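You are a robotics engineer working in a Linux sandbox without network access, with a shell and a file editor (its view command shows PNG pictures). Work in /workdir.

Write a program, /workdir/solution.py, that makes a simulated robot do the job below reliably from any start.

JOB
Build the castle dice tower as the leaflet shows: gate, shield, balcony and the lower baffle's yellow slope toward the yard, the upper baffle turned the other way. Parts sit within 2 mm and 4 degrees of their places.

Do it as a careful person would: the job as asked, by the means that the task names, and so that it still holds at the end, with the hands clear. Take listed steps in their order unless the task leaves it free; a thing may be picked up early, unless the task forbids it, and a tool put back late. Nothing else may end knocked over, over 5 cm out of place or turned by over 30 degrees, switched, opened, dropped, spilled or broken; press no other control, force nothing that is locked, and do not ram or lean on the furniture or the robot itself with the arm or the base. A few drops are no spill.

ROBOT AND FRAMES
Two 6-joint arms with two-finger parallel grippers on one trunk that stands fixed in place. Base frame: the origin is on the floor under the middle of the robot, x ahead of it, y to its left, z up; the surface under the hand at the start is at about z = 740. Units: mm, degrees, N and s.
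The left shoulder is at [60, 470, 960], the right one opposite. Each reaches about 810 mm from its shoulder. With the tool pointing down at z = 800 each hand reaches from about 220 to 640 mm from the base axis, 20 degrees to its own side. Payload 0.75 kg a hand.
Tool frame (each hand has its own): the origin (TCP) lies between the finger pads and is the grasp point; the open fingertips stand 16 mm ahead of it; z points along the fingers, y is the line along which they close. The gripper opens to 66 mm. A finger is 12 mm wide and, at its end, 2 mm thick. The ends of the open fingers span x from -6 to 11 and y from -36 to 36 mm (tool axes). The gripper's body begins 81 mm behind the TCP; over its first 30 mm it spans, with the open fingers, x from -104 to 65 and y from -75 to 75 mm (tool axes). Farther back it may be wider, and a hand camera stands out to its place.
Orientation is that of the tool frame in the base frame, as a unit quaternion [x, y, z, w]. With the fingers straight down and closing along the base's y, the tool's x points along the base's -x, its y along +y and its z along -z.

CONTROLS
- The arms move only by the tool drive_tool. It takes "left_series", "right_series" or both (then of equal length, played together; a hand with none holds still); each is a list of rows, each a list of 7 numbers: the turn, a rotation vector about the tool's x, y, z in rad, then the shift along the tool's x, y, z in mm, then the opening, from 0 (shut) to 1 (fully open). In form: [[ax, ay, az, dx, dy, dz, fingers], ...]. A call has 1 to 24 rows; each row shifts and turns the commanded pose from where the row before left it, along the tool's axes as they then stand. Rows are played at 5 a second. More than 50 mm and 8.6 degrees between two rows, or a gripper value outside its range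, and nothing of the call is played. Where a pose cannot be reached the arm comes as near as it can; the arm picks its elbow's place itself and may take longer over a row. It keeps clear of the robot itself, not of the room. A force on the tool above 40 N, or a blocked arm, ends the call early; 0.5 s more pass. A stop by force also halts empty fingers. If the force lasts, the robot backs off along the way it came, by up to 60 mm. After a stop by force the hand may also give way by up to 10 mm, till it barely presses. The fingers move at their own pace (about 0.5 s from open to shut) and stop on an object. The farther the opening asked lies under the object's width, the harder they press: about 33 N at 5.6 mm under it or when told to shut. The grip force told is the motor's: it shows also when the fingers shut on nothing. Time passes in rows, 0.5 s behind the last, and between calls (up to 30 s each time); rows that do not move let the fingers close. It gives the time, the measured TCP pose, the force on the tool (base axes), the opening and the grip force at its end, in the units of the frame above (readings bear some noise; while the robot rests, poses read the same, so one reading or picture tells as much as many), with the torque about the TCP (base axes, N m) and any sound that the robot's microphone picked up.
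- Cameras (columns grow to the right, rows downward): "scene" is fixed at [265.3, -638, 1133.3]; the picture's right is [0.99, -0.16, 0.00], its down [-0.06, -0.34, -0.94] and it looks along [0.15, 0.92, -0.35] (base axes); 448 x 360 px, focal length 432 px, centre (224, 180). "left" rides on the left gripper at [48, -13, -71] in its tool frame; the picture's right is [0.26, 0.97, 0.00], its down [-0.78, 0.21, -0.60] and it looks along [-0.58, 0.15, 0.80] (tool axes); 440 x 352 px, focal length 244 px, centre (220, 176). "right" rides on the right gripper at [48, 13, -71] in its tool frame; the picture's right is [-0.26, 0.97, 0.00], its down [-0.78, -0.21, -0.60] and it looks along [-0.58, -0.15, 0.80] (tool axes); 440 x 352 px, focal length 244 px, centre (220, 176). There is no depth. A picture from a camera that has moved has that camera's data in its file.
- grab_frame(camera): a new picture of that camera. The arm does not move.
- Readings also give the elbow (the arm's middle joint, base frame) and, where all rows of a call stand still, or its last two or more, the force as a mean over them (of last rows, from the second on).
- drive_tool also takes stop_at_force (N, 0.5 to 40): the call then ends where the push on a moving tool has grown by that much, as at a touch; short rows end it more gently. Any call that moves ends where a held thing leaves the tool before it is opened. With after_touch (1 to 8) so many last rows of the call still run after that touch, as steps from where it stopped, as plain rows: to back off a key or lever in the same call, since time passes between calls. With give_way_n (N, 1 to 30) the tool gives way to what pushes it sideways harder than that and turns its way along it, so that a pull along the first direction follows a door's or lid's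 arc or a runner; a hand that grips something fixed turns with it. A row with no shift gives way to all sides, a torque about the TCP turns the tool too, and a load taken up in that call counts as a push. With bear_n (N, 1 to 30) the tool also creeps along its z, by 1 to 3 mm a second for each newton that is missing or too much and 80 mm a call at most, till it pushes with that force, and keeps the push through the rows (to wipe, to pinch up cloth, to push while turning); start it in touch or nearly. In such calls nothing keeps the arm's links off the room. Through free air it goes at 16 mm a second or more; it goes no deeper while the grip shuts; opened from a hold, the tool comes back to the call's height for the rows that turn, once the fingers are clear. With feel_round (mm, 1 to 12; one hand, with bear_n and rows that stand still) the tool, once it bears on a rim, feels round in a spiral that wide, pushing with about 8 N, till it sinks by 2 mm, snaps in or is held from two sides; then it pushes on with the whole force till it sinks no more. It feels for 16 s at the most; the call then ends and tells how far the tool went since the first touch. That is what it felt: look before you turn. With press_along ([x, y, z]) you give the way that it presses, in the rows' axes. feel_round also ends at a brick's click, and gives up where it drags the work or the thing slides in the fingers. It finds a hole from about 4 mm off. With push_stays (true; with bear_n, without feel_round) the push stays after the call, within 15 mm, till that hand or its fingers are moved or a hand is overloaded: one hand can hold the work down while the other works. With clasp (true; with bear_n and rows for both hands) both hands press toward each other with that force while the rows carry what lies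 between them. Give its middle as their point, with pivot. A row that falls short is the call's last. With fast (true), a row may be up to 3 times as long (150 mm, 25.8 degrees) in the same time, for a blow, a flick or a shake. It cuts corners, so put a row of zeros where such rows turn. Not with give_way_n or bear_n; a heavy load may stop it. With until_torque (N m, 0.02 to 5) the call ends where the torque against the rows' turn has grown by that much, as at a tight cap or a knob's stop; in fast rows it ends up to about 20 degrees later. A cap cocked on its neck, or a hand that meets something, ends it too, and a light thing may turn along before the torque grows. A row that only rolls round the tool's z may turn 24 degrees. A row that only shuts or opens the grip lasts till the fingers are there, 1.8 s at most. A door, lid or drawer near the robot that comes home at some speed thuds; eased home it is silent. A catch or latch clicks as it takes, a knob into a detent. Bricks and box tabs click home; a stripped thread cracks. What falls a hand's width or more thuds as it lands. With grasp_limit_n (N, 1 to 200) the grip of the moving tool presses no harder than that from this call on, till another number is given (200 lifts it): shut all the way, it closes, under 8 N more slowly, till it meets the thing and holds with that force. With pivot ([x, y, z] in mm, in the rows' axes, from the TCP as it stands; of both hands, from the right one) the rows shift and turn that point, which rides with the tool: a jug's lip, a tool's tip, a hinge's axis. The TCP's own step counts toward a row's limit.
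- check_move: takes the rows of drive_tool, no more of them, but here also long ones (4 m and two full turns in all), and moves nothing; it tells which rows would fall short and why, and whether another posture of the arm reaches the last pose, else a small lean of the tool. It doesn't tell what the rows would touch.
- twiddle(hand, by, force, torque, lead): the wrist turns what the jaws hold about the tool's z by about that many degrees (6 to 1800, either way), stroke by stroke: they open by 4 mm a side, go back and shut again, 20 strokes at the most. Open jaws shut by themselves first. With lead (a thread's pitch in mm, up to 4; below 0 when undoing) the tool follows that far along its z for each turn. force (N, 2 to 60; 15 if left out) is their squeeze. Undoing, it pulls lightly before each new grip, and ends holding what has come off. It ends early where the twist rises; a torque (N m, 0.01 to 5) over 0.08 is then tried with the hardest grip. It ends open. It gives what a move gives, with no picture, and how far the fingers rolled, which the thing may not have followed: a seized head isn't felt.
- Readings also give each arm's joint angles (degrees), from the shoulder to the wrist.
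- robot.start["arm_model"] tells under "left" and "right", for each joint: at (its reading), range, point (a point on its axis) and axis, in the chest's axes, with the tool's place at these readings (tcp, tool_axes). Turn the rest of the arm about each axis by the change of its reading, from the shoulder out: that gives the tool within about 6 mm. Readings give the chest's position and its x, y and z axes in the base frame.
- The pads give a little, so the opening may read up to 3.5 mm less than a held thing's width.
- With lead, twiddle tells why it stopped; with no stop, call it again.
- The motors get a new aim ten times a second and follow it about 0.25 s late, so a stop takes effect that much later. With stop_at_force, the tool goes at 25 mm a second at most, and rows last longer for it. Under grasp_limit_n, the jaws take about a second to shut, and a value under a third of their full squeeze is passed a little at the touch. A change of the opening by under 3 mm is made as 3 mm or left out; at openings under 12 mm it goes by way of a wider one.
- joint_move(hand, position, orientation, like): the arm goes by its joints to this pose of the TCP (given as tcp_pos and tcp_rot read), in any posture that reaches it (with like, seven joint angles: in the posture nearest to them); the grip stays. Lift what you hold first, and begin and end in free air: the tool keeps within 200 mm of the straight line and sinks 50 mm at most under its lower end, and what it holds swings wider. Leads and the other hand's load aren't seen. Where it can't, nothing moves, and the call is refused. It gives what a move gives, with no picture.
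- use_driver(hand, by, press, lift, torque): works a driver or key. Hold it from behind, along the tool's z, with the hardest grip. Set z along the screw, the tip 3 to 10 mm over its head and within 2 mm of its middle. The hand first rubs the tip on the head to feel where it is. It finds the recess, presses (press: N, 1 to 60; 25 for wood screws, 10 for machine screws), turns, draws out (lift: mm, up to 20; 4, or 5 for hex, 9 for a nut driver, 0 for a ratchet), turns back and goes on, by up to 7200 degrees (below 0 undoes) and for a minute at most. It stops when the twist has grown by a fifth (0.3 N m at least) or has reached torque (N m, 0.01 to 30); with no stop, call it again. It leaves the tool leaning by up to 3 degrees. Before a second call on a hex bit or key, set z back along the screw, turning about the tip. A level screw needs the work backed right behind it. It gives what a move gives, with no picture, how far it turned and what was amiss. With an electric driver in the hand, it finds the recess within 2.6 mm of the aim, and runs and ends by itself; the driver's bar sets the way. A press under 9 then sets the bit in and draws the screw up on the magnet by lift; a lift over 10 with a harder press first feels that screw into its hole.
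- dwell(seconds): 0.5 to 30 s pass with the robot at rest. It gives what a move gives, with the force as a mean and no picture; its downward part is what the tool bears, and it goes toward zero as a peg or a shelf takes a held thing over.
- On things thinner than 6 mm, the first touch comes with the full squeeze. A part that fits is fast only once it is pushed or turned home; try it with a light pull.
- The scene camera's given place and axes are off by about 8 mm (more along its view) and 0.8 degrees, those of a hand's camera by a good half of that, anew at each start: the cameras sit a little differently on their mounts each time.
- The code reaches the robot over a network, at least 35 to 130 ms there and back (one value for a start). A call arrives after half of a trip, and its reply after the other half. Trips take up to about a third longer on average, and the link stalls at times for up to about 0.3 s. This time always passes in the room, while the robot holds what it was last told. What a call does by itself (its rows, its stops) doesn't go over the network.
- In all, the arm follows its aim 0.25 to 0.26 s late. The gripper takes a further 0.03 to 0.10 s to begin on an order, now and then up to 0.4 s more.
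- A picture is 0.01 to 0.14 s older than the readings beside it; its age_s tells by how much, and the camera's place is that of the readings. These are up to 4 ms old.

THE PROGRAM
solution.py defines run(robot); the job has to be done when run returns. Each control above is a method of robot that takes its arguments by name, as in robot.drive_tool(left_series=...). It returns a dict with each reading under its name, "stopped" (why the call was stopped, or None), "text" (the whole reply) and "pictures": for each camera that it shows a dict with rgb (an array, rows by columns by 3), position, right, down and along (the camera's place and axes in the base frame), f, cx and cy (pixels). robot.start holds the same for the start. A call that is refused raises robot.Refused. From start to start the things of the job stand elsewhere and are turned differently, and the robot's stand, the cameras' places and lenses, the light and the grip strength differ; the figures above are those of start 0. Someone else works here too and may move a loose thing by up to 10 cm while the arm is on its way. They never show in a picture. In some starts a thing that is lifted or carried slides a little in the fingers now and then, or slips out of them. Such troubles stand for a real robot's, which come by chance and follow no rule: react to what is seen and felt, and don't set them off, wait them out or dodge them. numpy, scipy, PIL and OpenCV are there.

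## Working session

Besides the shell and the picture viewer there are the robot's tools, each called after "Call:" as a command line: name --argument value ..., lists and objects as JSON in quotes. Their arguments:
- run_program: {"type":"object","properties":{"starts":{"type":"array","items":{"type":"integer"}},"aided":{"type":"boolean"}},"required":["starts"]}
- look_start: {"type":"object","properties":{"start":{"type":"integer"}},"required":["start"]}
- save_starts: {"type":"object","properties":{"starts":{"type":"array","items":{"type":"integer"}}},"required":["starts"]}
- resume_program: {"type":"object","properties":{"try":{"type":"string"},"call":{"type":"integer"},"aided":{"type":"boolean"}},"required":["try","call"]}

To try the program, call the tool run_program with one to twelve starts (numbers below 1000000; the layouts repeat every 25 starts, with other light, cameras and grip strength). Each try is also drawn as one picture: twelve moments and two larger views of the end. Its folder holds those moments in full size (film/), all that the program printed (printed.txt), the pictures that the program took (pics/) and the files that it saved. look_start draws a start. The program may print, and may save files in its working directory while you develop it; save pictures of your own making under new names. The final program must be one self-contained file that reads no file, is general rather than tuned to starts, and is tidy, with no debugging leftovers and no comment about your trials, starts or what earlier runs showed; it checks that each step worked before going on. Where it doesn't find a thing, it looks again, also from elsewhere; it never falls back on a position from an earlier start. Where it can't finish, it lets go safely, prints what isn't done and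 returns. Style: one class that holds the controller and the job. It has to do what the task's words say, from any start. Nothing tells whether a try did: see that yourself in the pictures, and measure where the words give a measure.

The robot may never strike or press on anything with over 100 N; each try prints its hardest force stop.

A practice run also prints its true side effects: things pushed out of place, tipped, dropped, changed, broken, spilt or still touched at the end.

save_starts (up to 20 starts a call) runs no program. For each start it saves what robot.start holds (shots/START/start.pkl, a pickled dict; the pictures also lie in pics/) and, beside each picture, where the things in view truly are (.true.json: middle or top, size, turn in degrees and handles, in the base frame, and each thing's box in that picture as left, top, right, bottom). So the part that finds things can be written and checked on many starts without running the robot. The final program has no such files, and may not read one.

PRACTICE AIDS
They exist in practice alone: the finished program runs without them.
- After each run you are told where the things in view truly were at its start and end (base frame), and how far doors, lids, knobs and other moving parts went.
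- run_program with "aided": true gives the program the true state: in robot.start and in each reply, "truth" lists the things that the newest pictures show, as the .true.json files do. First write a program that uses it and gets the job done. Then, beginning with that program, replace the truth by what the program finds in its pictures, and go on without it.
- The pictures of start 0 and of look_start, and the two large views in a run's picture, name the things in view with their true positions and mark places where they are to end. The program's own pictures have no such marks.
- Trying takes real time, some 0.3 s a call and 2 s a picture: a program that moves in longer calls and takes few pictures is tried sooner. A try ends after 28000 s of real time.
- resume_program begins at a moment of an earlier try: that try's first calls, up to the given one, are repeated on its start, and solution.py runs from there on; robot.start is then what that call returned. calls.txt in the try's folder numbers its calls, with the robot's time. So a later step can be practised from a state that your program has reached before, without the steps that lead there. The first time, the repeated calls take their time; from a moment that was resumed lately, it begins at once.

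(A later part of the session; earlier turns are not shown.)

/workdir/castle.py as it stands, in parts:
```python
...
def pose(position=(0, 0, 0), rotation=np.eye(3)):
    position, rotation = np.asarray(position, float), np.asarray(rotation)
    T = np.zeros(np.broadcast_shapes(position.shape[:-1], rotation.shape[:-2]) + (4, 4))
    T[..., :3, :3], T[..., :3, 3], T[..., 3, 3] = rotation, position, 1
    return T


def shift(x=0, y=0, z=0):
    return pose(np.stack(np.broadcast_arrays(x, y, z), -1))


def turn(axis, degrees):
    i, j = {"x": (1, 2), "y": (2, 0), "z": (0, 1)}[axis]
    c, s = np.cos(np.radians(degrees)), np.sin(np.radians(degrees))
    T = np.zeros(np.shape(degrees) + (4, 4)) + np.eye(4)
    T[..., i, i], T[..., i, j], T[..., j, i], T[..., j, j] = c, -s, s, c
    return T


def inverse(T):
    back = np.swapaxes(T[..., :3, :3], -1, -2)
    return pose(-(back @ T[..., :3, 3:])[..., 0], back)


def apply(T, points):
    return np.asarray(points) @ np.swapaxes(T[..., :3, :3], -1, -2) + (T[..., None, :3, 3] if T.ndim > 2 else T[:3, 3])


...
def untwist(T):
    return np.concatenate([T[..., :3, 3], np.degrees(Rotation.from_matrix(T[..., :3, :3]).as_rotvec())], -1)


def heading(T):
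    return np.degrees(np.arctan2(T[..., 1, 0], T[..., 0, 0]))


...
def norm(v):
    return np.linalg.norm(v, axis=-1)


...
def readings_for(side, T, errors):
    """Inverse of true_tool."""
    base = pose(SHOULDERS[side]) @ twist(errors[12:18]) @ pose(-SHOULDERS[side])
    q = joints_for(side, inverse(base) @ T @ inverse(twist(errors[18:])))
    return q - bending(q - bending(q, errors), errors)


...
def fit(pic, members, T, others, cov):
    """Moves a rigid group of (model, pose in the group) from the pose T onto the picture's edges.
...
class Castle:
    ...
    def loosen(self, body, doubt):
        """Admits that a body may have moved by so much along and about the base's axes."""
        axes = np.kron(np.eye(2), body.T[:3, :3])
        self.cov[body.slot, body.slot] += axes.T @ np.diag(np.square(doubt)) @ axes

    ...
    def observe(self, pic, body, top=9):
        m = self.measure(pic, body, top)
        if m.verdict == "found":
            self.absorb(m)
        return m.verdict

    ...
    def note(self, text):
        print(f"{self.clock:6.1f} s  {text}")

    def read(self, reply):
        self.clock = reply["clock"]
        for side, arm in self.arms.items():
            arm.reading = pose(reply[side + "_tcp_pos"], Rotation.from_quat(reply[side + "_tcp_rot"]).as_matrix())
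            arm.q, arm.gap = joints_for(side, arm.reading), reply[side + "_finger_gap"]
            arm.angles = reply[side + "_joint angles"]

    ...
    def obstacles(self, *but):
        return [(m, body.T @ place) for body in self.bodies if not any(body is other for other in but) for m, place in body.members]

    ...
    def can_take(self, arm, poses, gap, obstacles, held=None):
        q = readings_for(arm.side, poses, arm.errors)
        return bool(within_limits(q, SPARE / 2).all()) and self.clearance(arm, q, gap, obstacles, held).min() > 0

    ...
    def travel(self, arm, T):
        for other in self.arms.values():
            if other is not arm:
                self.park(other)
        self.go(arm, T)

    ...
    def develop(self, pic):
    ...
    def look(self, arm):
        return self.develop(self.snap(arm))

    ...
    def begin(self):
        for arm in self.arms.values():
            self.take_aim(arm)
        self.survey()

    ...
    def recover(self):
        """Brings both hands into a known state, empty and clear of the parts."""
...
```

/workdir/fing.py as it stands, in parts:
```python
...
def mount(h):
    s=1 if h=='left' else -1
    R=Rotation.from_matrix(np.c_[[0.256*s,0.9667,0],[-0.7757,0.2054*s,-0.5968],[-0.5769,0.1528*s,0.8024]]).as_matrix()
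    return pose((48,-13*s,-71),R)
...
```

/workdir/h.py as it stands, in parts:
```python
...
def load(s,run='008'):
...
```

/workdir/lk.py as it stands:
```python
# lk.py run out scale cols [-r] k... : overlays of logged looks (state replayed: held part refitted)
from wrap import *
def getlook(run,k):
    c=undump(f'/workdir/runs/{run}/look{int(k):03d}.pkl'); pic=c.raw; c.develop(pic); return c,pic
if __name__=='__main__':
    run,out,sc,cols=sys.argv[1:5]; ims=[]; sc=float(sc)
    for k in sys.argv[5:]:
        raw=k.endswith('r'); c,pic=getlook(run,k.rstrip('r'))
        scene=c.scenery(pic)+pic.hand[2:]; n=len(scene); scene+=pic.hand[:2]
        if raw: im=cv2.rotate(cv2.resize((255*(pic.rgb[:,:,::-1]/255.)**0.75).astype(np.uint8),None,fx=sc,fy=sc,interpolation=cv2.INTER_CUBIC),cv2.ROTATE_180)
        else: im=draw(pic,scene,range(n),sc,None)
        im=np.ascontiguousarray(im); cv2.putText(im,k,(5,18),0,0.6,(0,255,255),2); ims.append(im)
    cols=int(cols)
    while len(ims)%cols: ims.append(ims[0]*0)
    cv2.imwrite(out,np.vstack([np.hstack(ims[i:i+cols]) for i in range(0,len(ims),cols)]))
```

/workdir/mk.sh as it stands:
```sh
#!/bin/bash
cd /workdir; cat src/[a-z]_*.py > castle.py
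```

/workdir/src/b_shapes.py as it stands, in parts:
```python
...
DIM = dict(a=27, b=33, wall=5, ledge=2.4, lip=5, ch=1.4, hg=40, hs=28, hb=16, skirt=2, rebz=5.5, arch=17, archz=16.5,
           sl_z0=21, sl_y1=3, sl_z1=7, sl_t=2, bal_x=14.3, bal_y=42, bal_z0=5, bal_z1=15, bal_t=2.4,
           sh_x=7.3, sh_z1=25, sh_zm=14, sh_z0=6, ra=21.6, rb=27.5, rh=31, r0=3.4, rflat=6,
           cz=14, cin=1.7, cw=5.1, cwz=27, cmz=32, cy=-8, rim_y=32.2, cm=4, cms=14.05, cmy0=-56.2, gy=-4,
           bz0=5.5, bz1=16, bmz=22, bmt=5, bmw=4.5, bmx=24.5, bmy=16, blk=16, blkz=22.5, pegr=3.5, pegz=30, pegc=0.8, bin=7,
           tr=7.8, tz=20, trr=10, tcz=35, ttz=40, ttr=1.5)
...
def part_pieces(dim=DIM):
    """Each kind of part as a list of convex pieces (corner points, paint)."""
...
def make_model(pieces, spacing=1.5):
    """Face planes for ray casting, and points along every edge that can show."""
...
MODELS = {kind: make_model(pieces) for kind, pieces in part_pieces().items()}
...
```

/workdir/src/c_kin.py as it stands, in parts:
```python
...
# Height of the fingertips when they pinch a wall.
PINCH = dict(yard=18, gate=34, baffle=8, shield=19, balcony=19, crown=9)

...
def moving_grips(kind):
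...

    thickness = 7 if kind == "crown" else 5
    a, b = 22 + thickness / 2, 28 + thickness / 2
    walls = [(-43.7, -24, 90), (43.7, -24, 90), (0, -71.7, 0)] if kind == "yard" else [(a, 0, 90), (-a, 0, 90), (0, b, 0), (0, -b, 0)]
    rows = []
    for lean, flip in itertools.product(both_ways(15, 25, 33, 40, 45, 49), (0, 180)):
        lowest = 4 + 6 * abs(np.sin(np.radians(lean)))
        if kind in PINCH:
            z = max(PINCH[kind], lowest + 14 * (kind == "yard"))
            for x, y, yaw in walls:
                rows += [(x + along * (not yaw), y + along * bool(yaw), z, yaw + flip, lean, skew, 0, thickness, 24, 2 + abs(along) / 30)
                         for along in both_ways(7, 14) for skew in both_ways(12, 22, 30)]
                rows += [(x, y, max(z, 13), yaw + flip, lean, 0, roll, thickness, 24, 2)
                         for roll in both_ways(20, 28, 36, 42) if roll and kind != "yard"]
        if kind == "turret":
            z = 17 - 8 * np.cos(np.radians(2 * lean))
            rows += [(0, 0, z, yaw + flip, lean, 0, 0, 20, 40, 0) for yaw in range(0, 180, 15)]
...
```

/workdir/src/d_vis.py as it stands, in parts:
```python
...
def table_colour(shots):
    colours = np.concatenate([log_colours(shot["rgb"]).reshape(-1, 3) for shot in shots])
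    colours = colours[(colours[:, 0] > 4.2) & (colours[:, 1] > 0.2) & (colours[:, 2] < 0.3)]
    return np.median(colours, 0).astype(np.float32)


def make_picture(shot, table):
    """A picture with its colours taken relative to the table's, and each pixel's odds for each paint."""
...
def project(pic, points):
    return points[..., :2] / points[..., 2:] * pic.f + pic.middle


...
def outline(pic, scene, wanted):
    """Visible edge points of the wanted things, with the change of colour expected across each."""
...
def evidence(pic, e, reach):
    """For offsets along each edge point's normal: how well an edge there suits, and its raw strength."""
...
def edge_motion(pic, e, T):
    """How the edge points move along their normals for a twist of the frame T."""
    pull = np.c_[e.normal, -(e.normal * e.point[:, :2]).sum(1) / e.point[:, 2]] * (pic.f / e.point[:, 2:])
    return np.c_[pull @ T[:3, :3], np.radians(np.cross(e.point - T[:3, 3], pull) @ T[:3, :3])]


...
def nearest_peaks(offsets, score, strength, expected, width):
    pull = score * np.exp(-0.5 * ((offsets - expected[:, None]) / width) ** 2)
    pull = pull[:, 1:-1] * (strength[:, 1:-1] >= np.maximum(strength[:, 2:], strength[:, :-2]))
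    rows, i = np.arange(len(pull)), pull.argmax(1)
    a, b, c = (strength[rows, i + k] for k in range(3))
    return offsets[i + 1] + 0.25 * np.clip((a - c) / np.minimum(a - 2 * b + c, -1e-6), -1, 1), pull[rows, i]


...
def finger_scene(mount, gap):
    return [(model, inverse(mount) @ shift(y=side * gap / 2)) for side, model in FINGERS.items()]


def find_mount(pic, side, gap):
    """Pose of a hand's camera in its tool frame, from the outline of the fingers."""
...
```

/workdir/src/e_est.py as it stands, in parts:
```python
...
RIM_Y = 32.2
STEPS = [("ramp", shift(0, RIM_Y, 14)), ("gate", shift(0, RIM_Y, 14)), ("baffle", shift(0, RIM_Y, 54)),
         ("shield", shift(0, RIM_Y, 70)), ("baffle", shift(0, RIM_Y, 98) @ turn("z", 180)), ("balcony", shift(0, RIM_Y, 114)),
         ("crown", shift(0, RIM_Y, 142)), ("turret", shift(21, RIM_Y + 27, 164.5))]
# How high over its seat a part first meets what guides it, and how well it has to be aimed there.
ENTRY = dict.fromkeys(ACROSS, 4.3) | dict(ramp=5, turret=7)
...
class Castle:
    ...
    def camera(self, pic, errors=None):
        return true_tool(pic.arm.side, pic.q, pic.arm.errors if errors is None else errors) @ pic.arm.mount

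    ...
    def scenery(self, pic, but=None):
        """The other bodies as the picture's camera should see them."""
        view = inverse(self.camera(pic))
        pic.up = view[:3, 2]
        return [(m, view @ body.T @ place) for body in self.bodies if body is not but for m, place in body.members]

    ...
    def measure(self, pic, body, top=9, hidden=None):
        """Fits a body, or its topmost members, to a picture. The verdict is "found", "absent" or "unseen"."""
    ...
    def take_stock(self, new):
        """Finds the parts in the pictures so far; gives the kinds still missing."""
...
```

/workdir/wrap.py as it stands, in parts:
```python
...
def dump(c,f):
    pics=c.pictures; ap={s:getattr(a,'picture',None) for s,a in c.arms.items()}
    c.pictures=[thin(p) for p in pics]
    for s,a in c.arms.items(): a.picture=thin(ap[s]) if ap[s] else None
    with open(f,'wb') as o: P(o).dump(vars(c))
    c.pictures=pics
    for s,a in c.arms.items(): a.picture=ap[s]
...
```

```bash
cd /workdir && ls runs | tail -2; grep -v "settle\|  look[0-9]*$" runs/011_start0/log.txt | cut -c1-130 | head -120
```

```text
010_start0
011_start0
[32 35s 1r] found ramp(252,256,64;799) baffle(576,353,16;5034) crown(564,177,74;448) baffle(486,285,2;9443) gate(399,265,37;1046) 
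[32 35s 2r] moving the yard with the left hand
  [36 45s] look1
  [36 45s]      yard found 0.64 0.95 1400 [ 1.3   0.16  1.56 -0.49  0.33  0.03]
  [44 52s] look2
  [44 52s]      yard found 0.58 0.94 1057 [ 0.45  0.94  1.07 -0.58 -0.39 -0.1 ]
  [47 55s] look3 held 0.6 [-0.11 -0.24 -0.72 -0.88 -0.13  0.42]
  [49 57s] look4 held 0.58 [ 0.09 -0.02 -0.31 -0.31  0.32 -0.16]
  [49 57s]      balcony found 0.69 0.94 382 [-0.77  0.13 -1.07 -0.73  0.16 -0.08]
  [56 66s] look5
  [56 66s]      yard found 0.64 0.95 1450 [-0.21 -0.2   0.42 -0.5   0.17  0.19]
[56 66s 47r] putting the ramp on with the left hand
  [59 70s] look6
  [59 70s]      ramp found 0.6 0.93 664 [  0.3    1.31   0.32  -0.37  -0.01 -12.01]
  [62 74s] look7
  [62 74s]      ramp found 0.6 0.9 755 [ 0.47  1.51 -0.19 -0.68  0.1  -0.06]
  [65 77s] look8 held 0.54 [ 0.51  0.35 -0.23  0.15 -0.6  -0.1 ]
  [68 81s] look9 held 0.53 [-0.01 -0.25 -0.3  -0.19 -0.53 -0.06]
  [68 81s]      yard found 0.54 0.96 2553 [ 2.   -1.2   0.96 -0.66 -0.13 -0.05]
  [71 83s] look10 held 0.54 [ 0.07 -0.01 -0.16  0.02  0.05  0.04]
  [71 83s]      yard found 0.54 0.95 2678 [-0.09 -0.15  0.33 -0.32  0.05 -0.13]
  [79 90s] hover 0.93 [-2.83 -0.45 11.83 -0.08  0.96 -0.22]
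  [80 92s] down [ 1.05 -0.79  2.87  0.    0.01 -0.09]
  [81 92s] look11 held 0.55 [ 0.26  0.07 -0.34  0.12  0.57  0.12]
  [81 92s]      yard found 0.53 0.95 3146 [ 0.45 -0.2   0.23 -0.33 -0.04 -0.07]
  [81 92s] seen [ 0.88 -0.25  3.1   0.6   0.13 -0.19]
  [84 94s] look12 held 0.52 [ 0.16  0.09 -0.4   0.14 -0.02  0.07]
  [84 94s]      yard found 0.53 0.97 2636 [ 1.59 -0.04  0.47 -0.37  0.07 -0.39]
  [89 99s] hover 1.13 [-2.44 -0.03 10.43 -0.46  0.75 -0.15]
  [90 100s] down [ 0.77 -0.04  2.88 -0.48 -0.17 -0.26]
  [91 100s] look13 held 0.6 [-0.26 -0.08  0.63 -0.03 -0.14 -0.13]
  [91 100s]      yard found 0.52 0.97 3286 [ 0.17 -0.08 -0.2  -0.22 -0.16 -0.04]
  [91 100s] seen [ 0.64 -0.33  2.32 -0.65 -0.18 -0.11]
  [94 103s] look14 held 0.53 [ 0.07 -0.01 -0.28 -0.1  -0.28  0.01]
  [94 103s]      yard found 0.53 0.97 2689 [ 1.47  0.03  0.29 -0.4   0.05 -0.47]
  [95 104s] hover 0.91 [-1.85 -0.22  9.44 -0.05  0.29  0.17]
  [96 106s] down [ 0.58 -0.48  2.45 -0.15 -0.28 -0.16]
  [97 106s] look15 held 0.56 [ 0.13  0.01  0.07  0.21 -0.28  0.01]
  [97 106s]      yard found 0.52 0.96 3205 [-0.02 -0.25  0.03 -0.3  -0.11 -0.02]
  [97 106s] seen [ 0.51 -0.37  2.44 -0.41 -0.06 -0.15]
  [100 108s] look16 held 0.55 [-0.15 -0.01  0.15 -0.09 -0.74 -0.08]
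  [100 108s]      yard found 0.53 0.96 2635 [ 1.24  0.35 -0.08 -0.22  0.   -0.35]
  [105 113s] hover 1.28 [-1.64 -0.57  9.84 -0.4   0.34 -0.1 ]
  [106 115s] down [ 0.47  0.61  2.1  -0.02 -0.18 -0.09]
  [107 115s] look17 held 0.61 [ 0.22  0.06 -0.3   0.21 -1.09  0.08]
  [107 115s]      yard found 0.52 0.95 3181 [-0.18 -0.14  0.13 -0.28  0.06 -0.07]
  [107 115s] seen [ 0.49  0.39  2.6  -1.09  0.03 -0.15]
  [110 117s] look18 held 0.54 [-0.06 -0.03  0.15 -0.05 -0.19 -0.  ]
  [110 117s]      yard found 0.51 0.96 2734 [ 0.56  0.25  0.25 -0.12 -0.02 -0.19]
  [118 124s] hover 1.37 [-3.33 -0.69 12.67  0.06  0.74 -0.1 ]
  [119 126s] down [ 1.43  0.35  1.84  0.48 -0.25 -0.08]
  [120 126s] look19 held 0.62 [ 0.32  0.05 -0.23  0.24 -1.55  0.11]
  [120 126s]      yard found 0.54 0.94 3037 [ 0.64 -0.22  0.09 -0.04 -0.02 -0.12]
  [120 126s] seen [ 1.    0.08  2.34 -1.07 -0.01 -0.13]
[120 126s 146r] TROUBLE the ramp doesn't go in
  [124 133s] look20 held 0.54 [-0.03  0.15  0.35 -0.14  0.64  0.06]
  [131 142s] look21
  [131 142s]      ramp found 0.58 0.87 661 [-0.   -0.24  2.78 -0.61 -0.3   0.09]
[131 142s 170r] putting the ramp on with the left hand
  [133 143s] look22
  [133 143s]      ramp found 0.61 0.9 651 [ 0.14 -0.11  1.63 -0.59 -0.14 -0.01]
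  [136 146s] look23
  [136 146s]      ramp found 0.61 0.95 754 [-0.21  0.08  0.29 -0.89 -0.03  0.03]
  [139 149s] look24 held 0.58 [ 1.66  0.23  0.33  0.02 -0.61 -0.22]
  [142 156s] look25 held 0.57 [ 0.07 -0.11 -0.42  0.03 -0.44 -0.09]
  [142 156s]      yard found 0.54 0.97 2561 [ 1.99  0.5   0.56 -0.27 -0.08 -0.38]
  [145 158s] look26 held 0.56 [ 0.02  0.01 -0.06 -0.06 -0.03  0.03]
  [145 158s]      yard found 0.53 0.96 2659 [-0.75 -0.5   0.58 -0.2   0.14 -0.07]
  [151 163s] hover 1.02 [-2.07 -0.57 10.86 -0.43  0.88 -0.09]
  [152 165s] down [-2.27 -0.59  7.32 -0.46  0.65  0.04]
  [153 165s] look27 held 0.58 [ 0.01 -0.02  0.    0.14 -0.06  0.04]
  [153 165s]      yard found 0.53 0.96 2670 [-0.06 -0.22  0.15 -0.22  0.04 -0.02]
  [153 165s] seen [-2.34 -0.54  7.32 -0.52  0.79  0.01]
  [156 167s] look28 held 0.53 [ 0.03  0.02 -0.03 -0.01 -0.02 -0.06]
  [156 167s]      yard found 0.53 0.97 2678 [-0.06 -0.14  0.7  -0.21 -0.04  0.04]
  [158 169s] hover 1.03 [-2.12  0.07 10.95 -0.5   0.89  0.03]
  [159 171s] down [ 1.08 -0.07  2.16 -0.42 -0.04 -0.22]
  [160 171s] look29 held 0.63 [ 0.02  0.05 -0.07  0.09 -0.33  0.11]
  [160 171s]      yard found 0.53 0.96 3135 [ 0.36 -0.35 -0.15 -0.09 -0.04 -0.19]
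  [160 171s] seen [ 0.83 -0.01  2.3  -0.75  0.05 -0.23]
  [163 174s] look30 held 0.55 [ 0.03 -0.02  0.02 -0.01  0.06 -0.03]
  [163 174s]      yard found 0.53 0.96 2708 [ 0.61  0.12  0.24 -0.23 -0.02 -0.35]
  [167 177s] hover 1.2 [-2.67  0.09 11.25  0.12  0.98  0.11]
  [168 179s] down [-3.03 -0.    7.17  0.42  0.71  0.22]
  [169 179s] look31 held 0.55 [ 0.1  -0.01 -0.02  0.1  -0.77  0.04]
  [169 179s]      yard found 0.54 0.96 2739 [-0.07  0.01  0.06 -0.2   0.02 -0.07]
  [169 179s] seen [-3.07 -0.24  7.33 -0.34  0.8   0.23]
  [172 182s] look32 held 0.56 [ 0.01  0.02  0.02  0.    0.01 -0.05]
  [172 182s]      yard found 0.51 0.96 2497 [-0.21  0.09  0.74 -0.04  0.06  0.06]
  [177 186s] hover 0.58 [-2.04 -0.22 10.53  0.35  0.95 -0.01]
  [178 188s] down [ 0.84 -0.84  2.38  0.24  0.15  0.1 ]
  [179 188s] look33 held 0.6 [ 0.24  0.05 -0.28  0.14 -0.23  0.15]
  [179 188s]      yard found 0.53 0.96 2963 [ 0.27 -0.58  0.09 -0.13  0.04  0.04]
  [179 188s] seen [ 0.68 -0.42  2.71  0.02  0.3  -0.06]
  [182 190s] look34 held 0.58 [-0.08 -0.04  0.13 -0.08 -0.42 -0.1 ]
  [182 190s]      yard found 0.5 0.96 2497 [ 0.89  0.1  -0.07 -0.2   0.07 -0.15]
  [187 195s] hover 0.64 [-2.14 -0.37 10.99 -0.66  0.61  0.05]
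  [188 197s] down [ 0.94  0.22  2.09 -0.44 -0.23  0.04]
  [189 197s] look35 held 0.63 [ 0.06  0.02 -0.13  0.16 -0.64  0.13]
  [189 197s]      yard found 0.53 0.96 3205 [ 0.32 -0.3  -0.02 -0.13 -0.07 -0.06]
  [189 197s] seen [ 0.69  0.16  2.34 -1.07 -0.07 -0.05]
[189 197s 267r] TROUBLE the ramp doesn't go in
[189 197s 267r] end
```

```bash
cd /workdir && python - <<'E'
from h import *
seen=set()
for f in sorted(glob.glob('/workdir/shots/0/pics/*.true.json'))+glob.glob('/workdir/start0/pics/*.true.json'):
    J=json.load(open(f))
    for t in J['things']:
        if t['name'] not in seen: seen.add(t['name']); print({k:v for k,v in t.items() if k not in('box','box_px')})
print(J.keys())
from lk import *
c,pic=getlook('011_start0',35); print([t for t in c.truth if 'ramp' in t['name'] or 'court' in t['name']])
E
python lk.py 011_start0 tmp/a.png 2 2 1 5 35 35r
```

```text
{'name': 'castle courtyard', 'centre': [342.0, 100.0, 754.0], 'size': [96.0, 152.0, 29.0], 'yaw': 135.0, 'tilt': 0, 'foot_top_z': [740.0, 769.0]}
{'name': 'beige ramp', 'centre': [249.0, 256.0, 755.0], 'size': [43.0, 55.0, 31.0], 'yaw': 52.0, 'tilt': 0, 'foot_top_z': [740.0, 771.0]}
{'name': 'gate storey', 'centre': [396.0, 261.0, 762.0], 'size': [54.0, 66.0, 45.0], 'yaw': 37.0, 'tilt': 0, 'foot_top_z': [740.0, 785.0]}
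{'name': 'baffle floor', 'centre': [483.0, 280.0, 750.0], 'size': [54.0, 66.0, 21.0], 'yaw': 2.0, 'tilt': 0, 'foot_top_z': [740.0, 761.0]}
{'name': 'shield storey', 'centre': [535.0, -51.0, 756.0], 'size': [54.0, 66.0, 33.0], 'yaw': 153.0, 'tilt': 0, 'foot_top_z': [740.0, 773.0]}
{'name': 'balcony storey', 'centre': [377.0, -77.0, 756.0], 'size': [54.0, 75.0, 33.0], 'yaw': -26.0, 'tilt': 0, 'foot_top_z': [740.0, 773.0]}
{'name': 'battlements', 'centre': [560.0, 172.0, 755.0], 'size': [58.0, 70.0, 30.0], 'yaw': 74.0, 'tilt': 0, 'foot_top_z': [740.0, 770.0]}
{'name': 'red roofed turret', 'centre': [537.0, 104.0, 758.0], 'size': [20.0, 20.0, 37.0], 'yaw': -86.0, 'tilt': 0, 'foot_top_z': [740.0, 777.0]}
{'name': 'leaflet', 'centre': [737.0, 79.0, 873.0], 'size': [420.0, 193.0, 265.0], 'yaw': -91.0, 'tilt': 0, 'foot_top_z': [740.0, 1005.0]}
dict_keys(['time_s', 'things'])
[{'name': 'castle courtyard', 'centre': [294.0, 27.0, 754.0], 'size': [96.0, 152.0, 29.0], 'yaw': 107.0, 'tilt': 0, 'foot_top_z': [740.0, 769.0]}, {'name': 'beige ramp', 'centre': [263.0, 18.0, 772.0], 'size': [43.0, 55.0, 31.0], 'yaw': 107.0, 'tilt': 0, 'foot_top_z': [756.0, 787.0]}]
```

View /workdir/tmp/a.png

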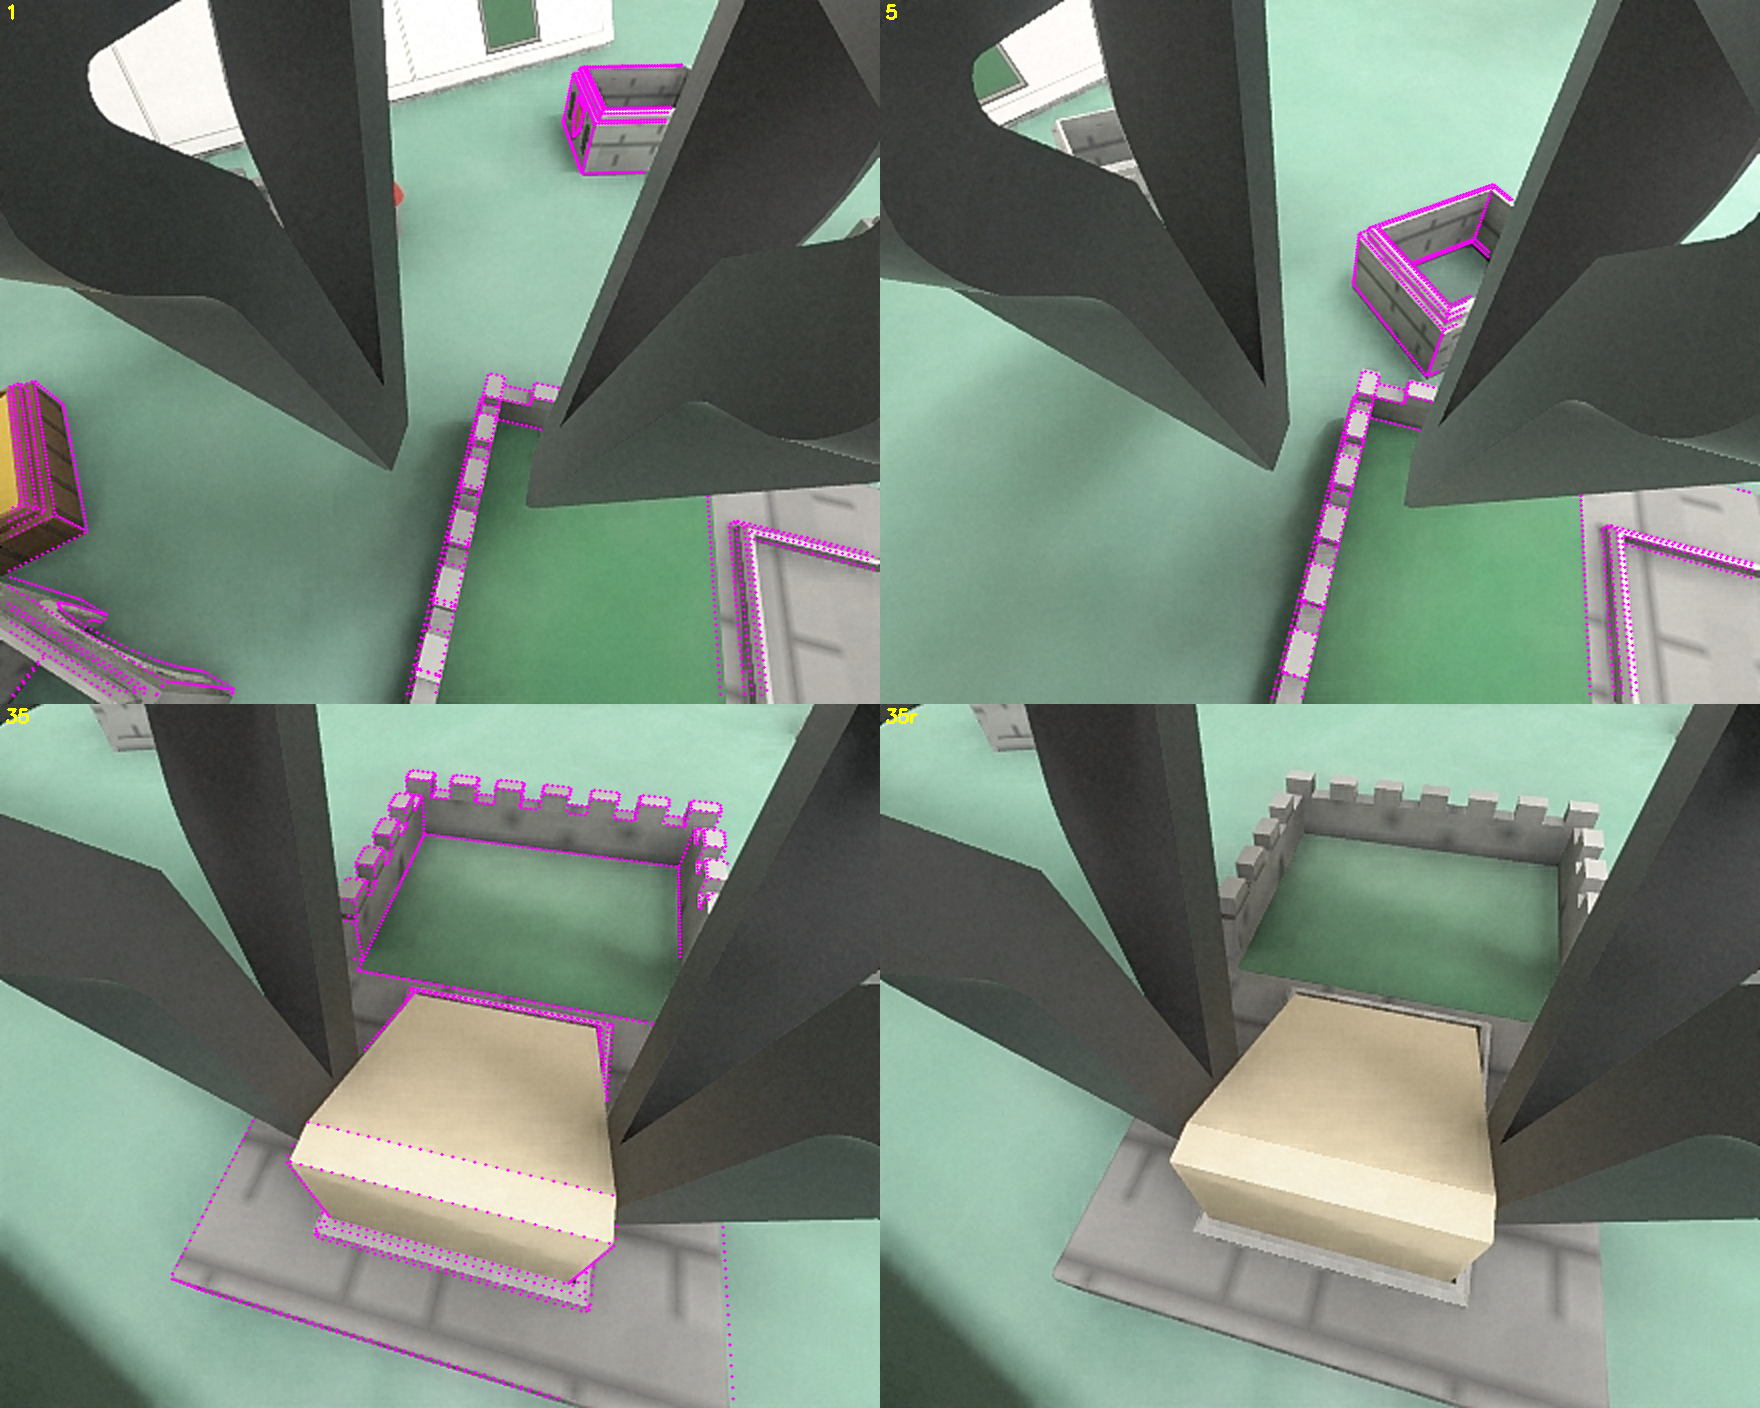

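```bash
cd /workdir && sed -i 's/cz=14, cin=1.7, cw=5.1, cwz=27, cmz=32/cz=16, cin=1.7, cw=5.1, cwz=29, cmz=34/' src/b_shapes.py && python - <<'E'
p='/workdir/src/e_est.py'; s=open(p).read()
a=s.index('STEPS = ['); b=s.index('# How high over')
s=s[:a]+'''STEPS = [("ramp", shift(0, RIM_Y, 16)), ("gate", shift(0, RIM_Y, 16)), ("baffle", shift(0, RIM_Y, 56)),
         ("shield", shift(0, RIM_Y, 72)), ("baffle", shift(0, RIM_Y, 100) @ turn("z", 180)), ("balcony", shift(0, RIM_Y, 116)),
         ("crown", shift(0, RIM_Y, 144)), ("turret", shift(21, RIM_Y + 27, 166.5))]
'''+s[b:]
open(p,'w').write(s)
p='/workdir/src/c_kin.py'; s=open(p).read()
s=s.replace("yard=18,","yard=20,").replace("lowest + 14 * (kind","lowest + 16 * (kind")
open(p,'w').write(s)
E
./mk.sh; cat > coll.py <<'E'
# collect close-up fits from the survey logs
from h import *
out=[]
for s in map(int,sys.argv[2:]):
    L=pickle.load(open(f'/workdir/runs/008_start{s}/log.pkl','rb'))
    st=pickle.load(open(f'/workdir/shots/{s}/start.pkl','rb')); c=Castle(Bag(start=st)); raw=[]
    for l in L:
        c.read(l['read']); arm=c.arms[l['cam']]; raw.append(Bag(arm=arm,q=arm.q,gap=66,shot=l['pic'],clock=1))
    for arm in c.arms.values():
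        shots=[p.shot for p in raw if p.arm is arm]; arm.table=table_colour(shots)
        arm.mount=find_mount(make_picture(dict(shots[0],rgb=np.max([x['rgb'] for x in shots],0)),arm.table),arm.side,66)
    miss=c.take_stock([c.develop(p) for p in raw]); n=0
    for p in raw:
        for b in c.bodies:
            T=inverse(c.camera(p))@b.T
            if norm(T[:3,3])<290:
                m=c.measure(p,b)
                if m.verdict=='found' and m.fit.quality>0.4 and m.match.visible>0.5*m.match.area:
                    sc=[(next((k for k,v in MODELS.items() if v is mm)),t) for mm,t in c.scenery(p,b)]
                    out.append(dict(shot=p.shot,table=p.arm.table,up=p.up,kind=b.kind,T=T,Tf=m.fit.T,others=sc,mount=p.arm.mount,gap=66,prior=m.doubt+m.noise,off=m.offset)); n+=1
    print(s,miss,n,flush=True)
pickle.dump(out,open(sys.argv[1],'wb'))
E
cat > ba2.py <<'E'
from h import *
items=[i for f in glob.glob('tmp/coll*.pkl') for i in pickle.load(open(f,'rb'))]
USE=dict(yard='cz cin cw cwz cmz cy rim_y cm cms cmy0 gy ledge wall lip ch a b',ramp='ra rb rh r0 rflat',gate='a b wall ledge lip ch hg arch archz',baffle='a b wall ledge lip ch hb sl_z0 sl_y1 sl_z1',
 shield='a b wall ledge lip ch hs sh_x sh_z1 sh_zm sh_z0',balcony='a b wall ledge lip ch hs bal_x bal_y bal_z0 bal_z1 bal_t',crown='a b bz0 bz1 bmz bmt bmw bmx bmy blk blkz pegr pegz bin',turret='tr tz trr tcz')
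for kind in sys.argv[1:]:
    I=sorted([i for i in items if i['kind']==kind],key=lambda i:norm(i['T'][:3,3]))[:45]
    names=USE[kind].split(); dim=dict(DIM); pics=[make_picture(i['shot'],i['table']) for i in I]
    print(kind,len(I),'dist %.0f'%np.mean([norm(i['T'][:3,3]) for i in I]),'mean offset',np.mean([i['off'] for i in I],0))
    for it in range(3):
        m=make_model(part_pieces(dim)[kind]); J=[]
        for n in names:
            d=np.vstack([p for p,_ in part_pieces({**dim,n:dim[n]+0.01})[kind]]); d=(d-m.corners)/0.01
            J.append(d[m.i]*(1-m.share)+d[m.j]*m.share)
        J=np.array(J); A=np.eye(len(names))*1.0; B=np.zeros(len(names)); Q=[]
        for i,pic in zip(I,pics):
            pic.up=i['up']; others=finger_scene(i['mount'],i['gap'])+[(MODELS[k],t) for k,t in i['others']]
            f=fit(pic,[(m,np.eye(4))],i['Tf'],others,i['prior'])
            if not f: continue
            i['Tf']=T=f.T; Q.append(f.quality); e=outline(pic,[(m,T)]+others,[0]); mo=edge_motion(pic,e,T)
            off,sc,st=evidence(pic,e,4); at,found=nearest_peaks(off,sc,st,np.zeros(len(mo)),1.0)
            D=np.einsum('nk,dnk->nd',mo[:,:3],J[:,e.index]); w=found*e.weight/8; P=np.linalg.inv(i['prior']*2)
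            H=(mo.T*w)@mo+P; g=(mo.T*w)@at-P@untwist(inverse(i['T'])@T); X=(D.T*w)@mo
            A+=(D.T*w)@D-X@np.linalg.solve(H,X.T); B+=(D.T*w)@at-X@np.linalg.solve(H,g)
        d=np.linalg.solve(A,B)
        for n,x in zip(names,d): dim[n]+=x
        print('  q %.3f'%np.mean(Q),end='')
    print('\n   ',' '.join(f"{n} {DIM[n]}>{dim[n]:.2f}({s:.2f})" for n,s in zip(names,np.sqrt(np.diag(np.linalg.inv(A))))),flush=True)
E
(python coll.py tmp/coll1.pkl 0 1 2 3 4 5 > tmp/o1 2>&1 &  python coll.py tmp/coll2.pkl 6 7 8 9 10 11 > tmp/o2 2>&1; wait); cat tmp/o1 tmp/o2 | tr '\n' ';'; (python ba2.py yard ramp turret crown > tmp/o1 2>&1 &  python ba2.py gate baffle shield balcony > tmp/o2 2>&1; wait); cat tmp/o1 tmp/o2
```

```text
0 ['ramp', 'baffle'] 2;1 ['turret'] 2;2 [] 3;3 [] 2;4 ['balcony'] 2;5 ['baffle'] 2;6 [] 2;7 [] 3;8 [] 1;9 [] 2;10 [] 2;11 [] 5;yard 13 dist 228 mean offset [ 0.14  0.03 -0.08 -0.31 -0.   -0.02]
  q 0.537  q 0.556  q 0.558
    cz 16>15.14(0.19) cin 1.7>1.53(0.05) cw 5.1>5.43(0.05) cwz 29>28.00(0.21) cmz 34>33.00(0.20) cy -8>-8.19(0.22) rim_y 32.2>32.04(0.07) cm 4>4.17(0.04) cms 14.05>14.06(0.03) cmy0 -56.2>-56.22(0.08) gy -4>-4.16(0.08) ledge 2.4>2.40(0.50) wall 5>5.01(0.50) lip 5>4.75(0.11) ch 1.4>1.44(0.09) a 27>27.01(0.50) b 33>32.98(0.50)
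ramp 3 dist 268 mean offset [-0.41 -0.31  1.19 -0.49 -0.01 -0.13]
  q 0.501  q 0.510  q 0.511
    ra 21.6>22.23(0.19) rb 27.5>28.16(0.19) rh 31>29.92(0.62) r0 3.4>2.45(0.62) rflat 6>6.54(0.48)
turret 3 dist 261 mean offset [-0.04 -0.04  0.1   0.05 -0.09  0.02]
  q 0.479  q 0.477  q 0.471
    tr 7.8>7.21(0.43) tz 20>19.90(0.74) trr 10>10.09(0.16) tcz 35>34.64(0.75)
crown 3 dist 281 mean offset [-0.14  0.45 -0.39  0.15  0.18 -0.1 ]
  q 0.461  q 0.473  q 0.477
    a 27>27.14(0.61) b 33>32.85(0.40) bz0 5.5>6.43(0.57) bz1 16>15.15(0.43) bmz 22>21.46(0.47) bmt 5>5.04(0.19) bmw 4.5>4.58(0.16) bmx 24.5>24.50(0.26) bmy 16>15.88(0.37) blk 16>16.08(0.29) blkz 22.5>21.57(0.53) pegr 3.5>3.45(0.26) pegz 30>29.97(0.62) bin 7>7.23(0.13)
gate 2 dist 286 mean offset [ 0.05 -0.02 -0.26 -0.25 -0.15 -0.03]
  q 0.526  q 0.564  q 0.568
    a 27>27.33(0.17) b 33>33.36(0.19) wall 5>5.59(0.16) ledge 2.4>2.96(0.20) lip 5>5.61(0.58) ch 1.4>1.34(0.25) hg 40>38.31(0.75) arch 17>16.24(0.61) archz 16.5>16.62(0.89)
baffle 2 dist 279 mean offset [-0.15  0.28 -0.21 -0.23  0.23 -0.01]
  q 0.472  q 0.515  q 0.523
    a 27>27.27(0.20) b 33>33.02(0.23) wall 5>5.78(0.19) ledge 2.4>2.67(0.21) lip 5>6.01(0.37) ch 1.4>2.68(0.23) hb 16>15.47(0.46) sl_z0 21>21.22(0.56) sl_y1 3>2.92(0.41) sl_z1 7>5.25(0.65)
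shield 2 dist 285 mean offset [-0.    0.02 -0.57  0.2  -0.22  0.21]
  q 0.487  q 0.564  q 0.567
    a 27>27.43(0.18) b 33>33.62(0.21) wall 5>5.78(0.18) ledge 2.4>3.35(0.25) lip 5>4.78(0.71) ch 1.4>0.17(0.31) hs 28>26.63(0.80) sh_x 7.3>7.35(0.91) sh_z1 25>25.11(1.00) sh_zm 14>14.00(1.00) sh_z0 6>6.00(1.00)
numpy/_core/fromnumeric.py:3860: RuntimeWarning: Mean of empty slice.
  return _methods._mean(a, axis=axis, dtype=dtype,
numpy/_core/_methods.py:144: RuntimeWarning: invalid value encountered in scalar divide
  ret = ret.dtype.type(ret / rcount)
balcony 0 dist nan mean offset nan
  q nan  q nan  q nan
    a 27>27.00(1.00) b 33>33.00(1.00) wall 5>5.00(1.00) ledge 2.4>2.40(1.00) lip 5>5.00(1.00) ch 1.4>1.40(1.00) hs 28>28.00(1.00) bal_x 14.3>14.30(1.00) bal_y 42>42.00(1.00) bal_z0 5>5.00(1.00) bal_z1 15>15.00(1.00) bal_t 2.4>2.40(1.00)
```

Call:
resume_program --try "010_start0" --call 32 --aided true

```text
start 0: the program ran to its end; ended at 220 s after 169 calls; force stops 0; side effects: keep ramp is still touched; picture: runs/012_start0/film.png
truly, at the start (base frame, mm): castle courtyard middle [342.0, 100.0, 754.0], turned 135.0 degrees; beige ramp middle [249.0, 256.0, 755.0], turned 52.0 degrees; gate storey middle [396.0, 261.0, 762.0], turned 37.0 degrees; baffle floor middle [483.0, 280.0, 750.0], turned 2.0 degrees; shield storey middle [535.0, -51.0, 756.0], turned 153.0 degrees; baffle floor middle [574.0, 348.0, 750.0], turned 16.0 degrees; balcony storey middle [377.0, -77.0, 756.0], turned -26.0 degrees; battlements middle [560.0, 172.0, 755.0], turned 74.0 degrees; red roofed turret middle [537.0, 104.0, 758.0], turned -86.0 degrees; leaflet middle [737.0, 79.0, 873.0], turned -91.0 degrees
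truly, at the end (base frame, mm): castle courtyard middle [296.0, 24.0, 754.0], turned 108.0 degrees; beige ramp middle [265.0, 15.0, 772.0], turned 108.0 degrees; gate storey middle [396.0, 261.0, 762.0], turned 37.0 degrees; baffle floor middle [483.0, 280.0, 750.0], turned 2.0 degrees; shield storey middle [406.0, -259.0, 756.0], turned 120.0 degrees; balcony storey middle [377.0, -77.0, 756.0], turned -26.0 degrees; red roofed turret middle [537.0, 104.0, 758.0], turned -86.0 degrees
calls 201 real 289 members [1]
```

```bash
cd /workdir && grep -v "settle\|look[0-9]\|found\|hover" runs/012_start0/log.txt | cut -c1-130 | head -70
```

```text
[32 35s 2r] moving the yard with the left hand
[54 64s 38r] moving the shield with the right hand
[75 92s 75r] putting the ramp on with the left hand
  [102 123s] down [ 1.22 -0.17  2.03 -0.77 -0.09 -0.25]
  [103 123s] seen [ 1.05  0.03  2.3  -0.7  -0.16 -0.18]
  [110 130s] down [ 1.16  0.12  2.4   0.32  0.04 -0.21]
  [111 130s] seen [ 0.89  0.23  2.66  0.26  0.07 -0.15]
  [121 140s] down [-0.23 -0.44  2.52  0.1  -0.03  0.03]
  [122 140s] seen [-0.22 -0.03  2.76  0.5  -0.11  0.02]
  [129 146s] down [ 0.86  0.43  2.42 -0.52 -0.07  0.04]
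  [130 146s] seen [ 0.78  0.42  2.57 -0.71 -0.1   0.02]
  [138 154s] down [ 0.22  0.5   2.58 -0.27 -0.26  0.33]
  [139 154s] seen [ 0.15  0.45  2.78 -0.39 -0.3   0.34]
[139 154s 174r] TROUBLE the ramp doesn't go in
[148 169s 195r] putting the ramp on with the left hand
  [165 188s] down [ 0.53 -0.17  2.14 -0.15  0.29  0.14]
  [166 188s] seen [ 0.46 -0.06  2.3  -0.21  0.46 -0.04]
  [173 195s] down [-0.94 -0.95  6.07  0.01 -0.07  0.28]
  [174 195s] seen [-0.99 -0.89  6.21 -0.27  0.04  0.24]
  [179 201s] down [-1.91 -0.62  7.6  -0.22 -0.3  -0.15]
  [180 201s] seen [-1.99 -0.47  8.   -0.39 -0.33 -0.13]
  [186 207s] down [ 0.41 -0.15  2.27 -0.38 -0.46 -0.09]
  [187 207s] seen [ 0.38 -0.06  2.41 -0.46 -0.31 -0.07]
  [200 220s] down [ 1.11 -0.13  2.47 -0.39 -0.29 -0.2 ]
  [201 220s] seen [ 1.16 -0.34  2.36 -0.62 -0.25 -0.36]
[201 220s 289r] TROUBLE the ramp doesn't go in
[201 220s 289r] end
```

```bash
cd /workdir && grep "yard found\|ramp found" runs/012_start0/log.txt | head -8 | cut -c1-130; cat > t16.py <<'E'
from lk import *
ims=[]
for run,k in(('012_start0',2),('012_start0',5),('011_start0',3),('011_start0',21),('012_start0',12),('012_start0',14)):
    c,pic=getlook(run,k); b=[b for b in c.bodies if b.kind=='yard']
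    T=inverse(c.camera(pic))@b[0].T if b else inverse(pic.arm.mount)@pic.arm.held.T
    u=project(pic,apply(T,[0,32,16])).astype(int).clip([75,60],[365,292]); im=pic.shot['rgb'][u[1]-60:u[1]+60,u[0]-75:u[0]+75,::-1]
    ims.append(cv2.rotate(cv2.resize(im,None,fx=4,fy=4,interpolation=cv2.INTER_CUBIC),cv2.ROTATE_180))
cv2.imwrite('tmp/a.png',np.vstack([np.hstack(ims[:3]),np.hstack(ims[3:])]))
E
python t16.py
```

```text
  [36 45s]      yard found 0.63 0.95 1429 [ 1.35  0.11 -0.58 -0.54  0.17  0.12]
  [42 50s]      yard found 0.58 0.94 931 [ 0.78  0.96  0.26 -0.24 -0.38 -0.35]
  [54 64s]      yard found 0.65 0.95 1456 [-0.19 -0.4  -0.79 -0.68  0.02  0.02]
  [79 99s]      ramp found 0.59 0.92 661 [  1.96   1.73   2.31  -0.5    0.12 -11.65]
  [82 102s]      ramp found 0.58 0.91 781 [-0.82  0.93  0.09 -0.59  0.33 -0.37]
  [88 110s]      yard found 0.53 0.97 2527 [-0.67 -0.14  0.03 -0.39  0.5  -0.09]
  [91 112s]      yard found 0.52 0.96 2671 [ 0.13 -0.21 -0.29 -0.29  0.46 -0.17]
  [103 123s]      yard found 0.52 0.96 3137 [ 0.43 -0.24 -0.49 -0.17  0.25 -0.18]
```

View /workdir/tmp/a.png

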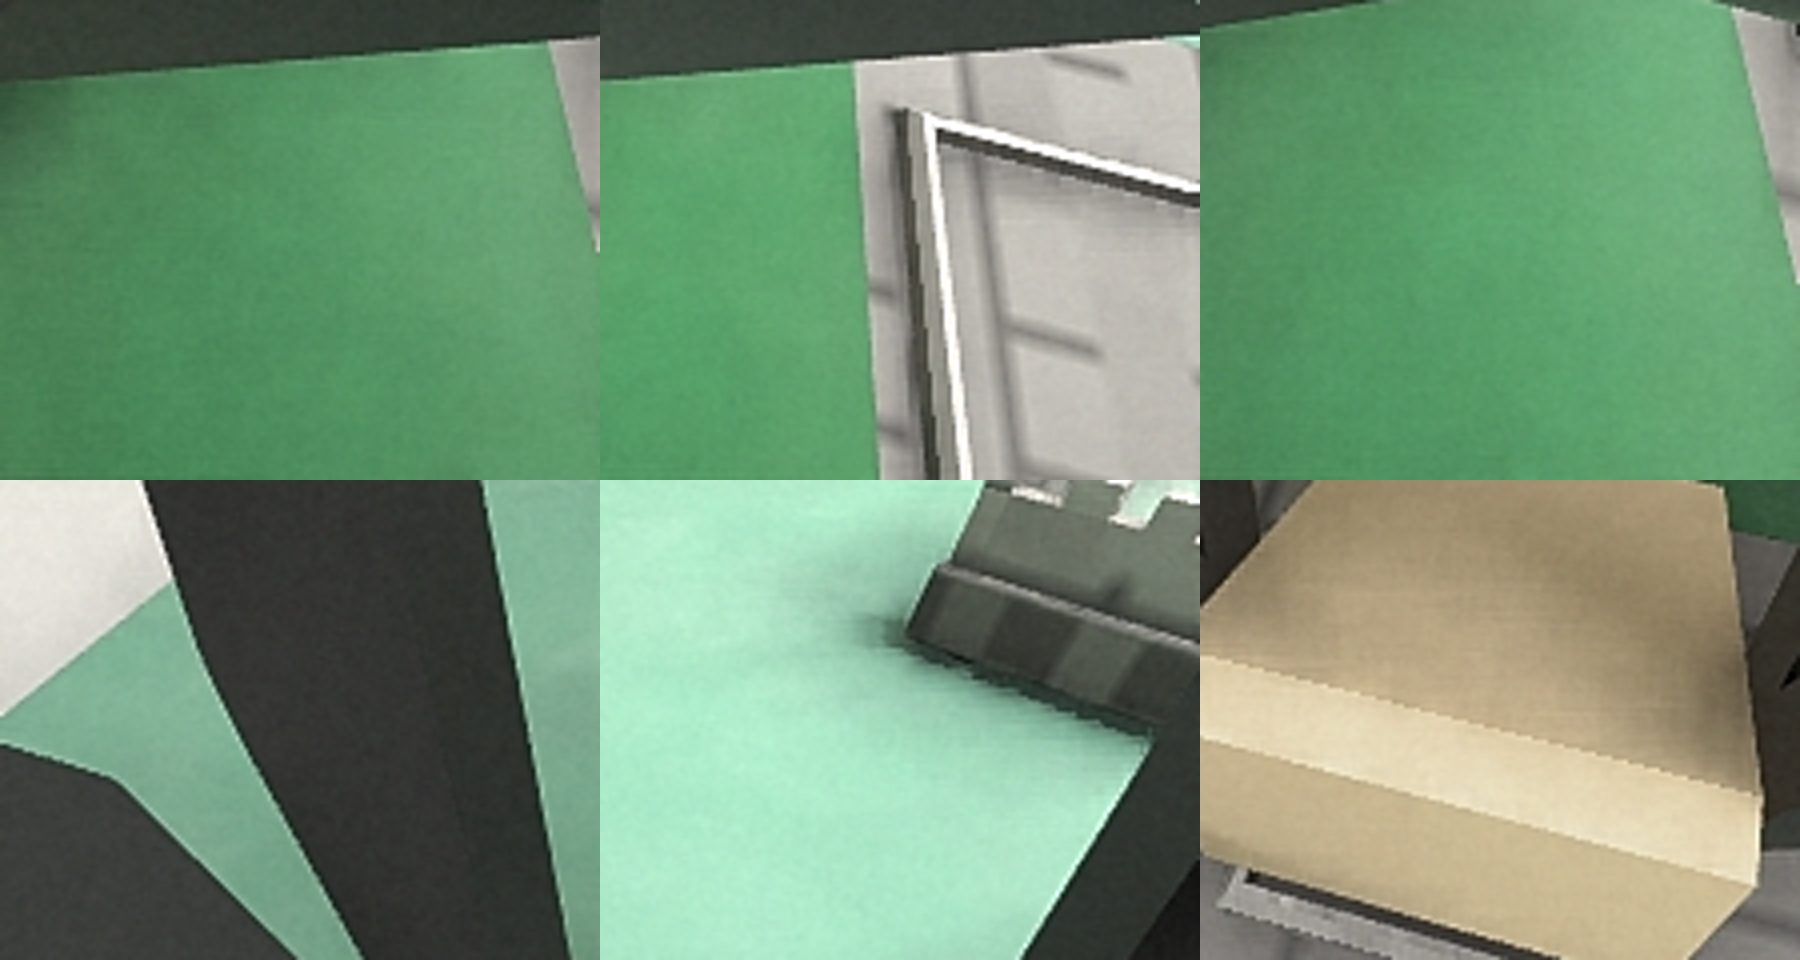

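```bash
cd /workdir && cp drive.py drive_job.py && cat > drive.py <<'E'
c.begin()
c.note('found '+' '.join(f"{b.kind}({b.T[0,3]:.0f},{b.T[1,3]:.0f},{heading(b.T):.0f};{b.lead:.0f})" for b in c.bodies))
rng=np.random.default_rng(1); plan=[]
for b in c.bodies:
    arm=min(c.arms.values(),key=lambda a:norm(b.T[:2,3]-SHOULDERS[a.side][:2])); opts=[]
    for az in range(0,360,15):
        for lean in(-15,0,12,24,36):
            d=(170 if b.kind=='yard' else 135)
            R=turn('z',az)@DOWN@turn('y',-lean)
            T=pose(apply(b.T,MODELS[b.kind].centre)-d*(R@arm.mount@turn('x',-12))[:3,2]-(R@arm.mount)[:3,3])@R
            if c.can_take(arm,np.array([T,shift(z=-12)@T]),66,c.obstacles()): opts.append((T,(T@arm.mount)[:3,2]))
    ch=[]
    for i in range(min(6,len(opts))):
        k=int(np.argmax([min([norm(o[1]-x[1]) for x in ch]+[9])+0.3*o[1][2] for o in opts])); ch.append(opts.pop(k))
    plan+=[(arm,b,T) for T,_ in sorted(ch,key=lambda o:readings_for(arm.side,o[0],arm.errors)[5])]
for arm,b,T in sorted(plan,key=lambda p:p[0].side):
    try:
        c.travel(arm,T); pic=Castle.look(c,arm); c.pictures.append(pic)
        if not getattr(b,'met',0): c.loosen(b,ON_TABLE*[2,2,1,1,1,15]); b.met=1
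        c.note(b.kind+' '+c.observe(pic,b))
    except Trouble as t: c.note('T '+str(t)); c.recover()
E
```

```text
(no output)
```

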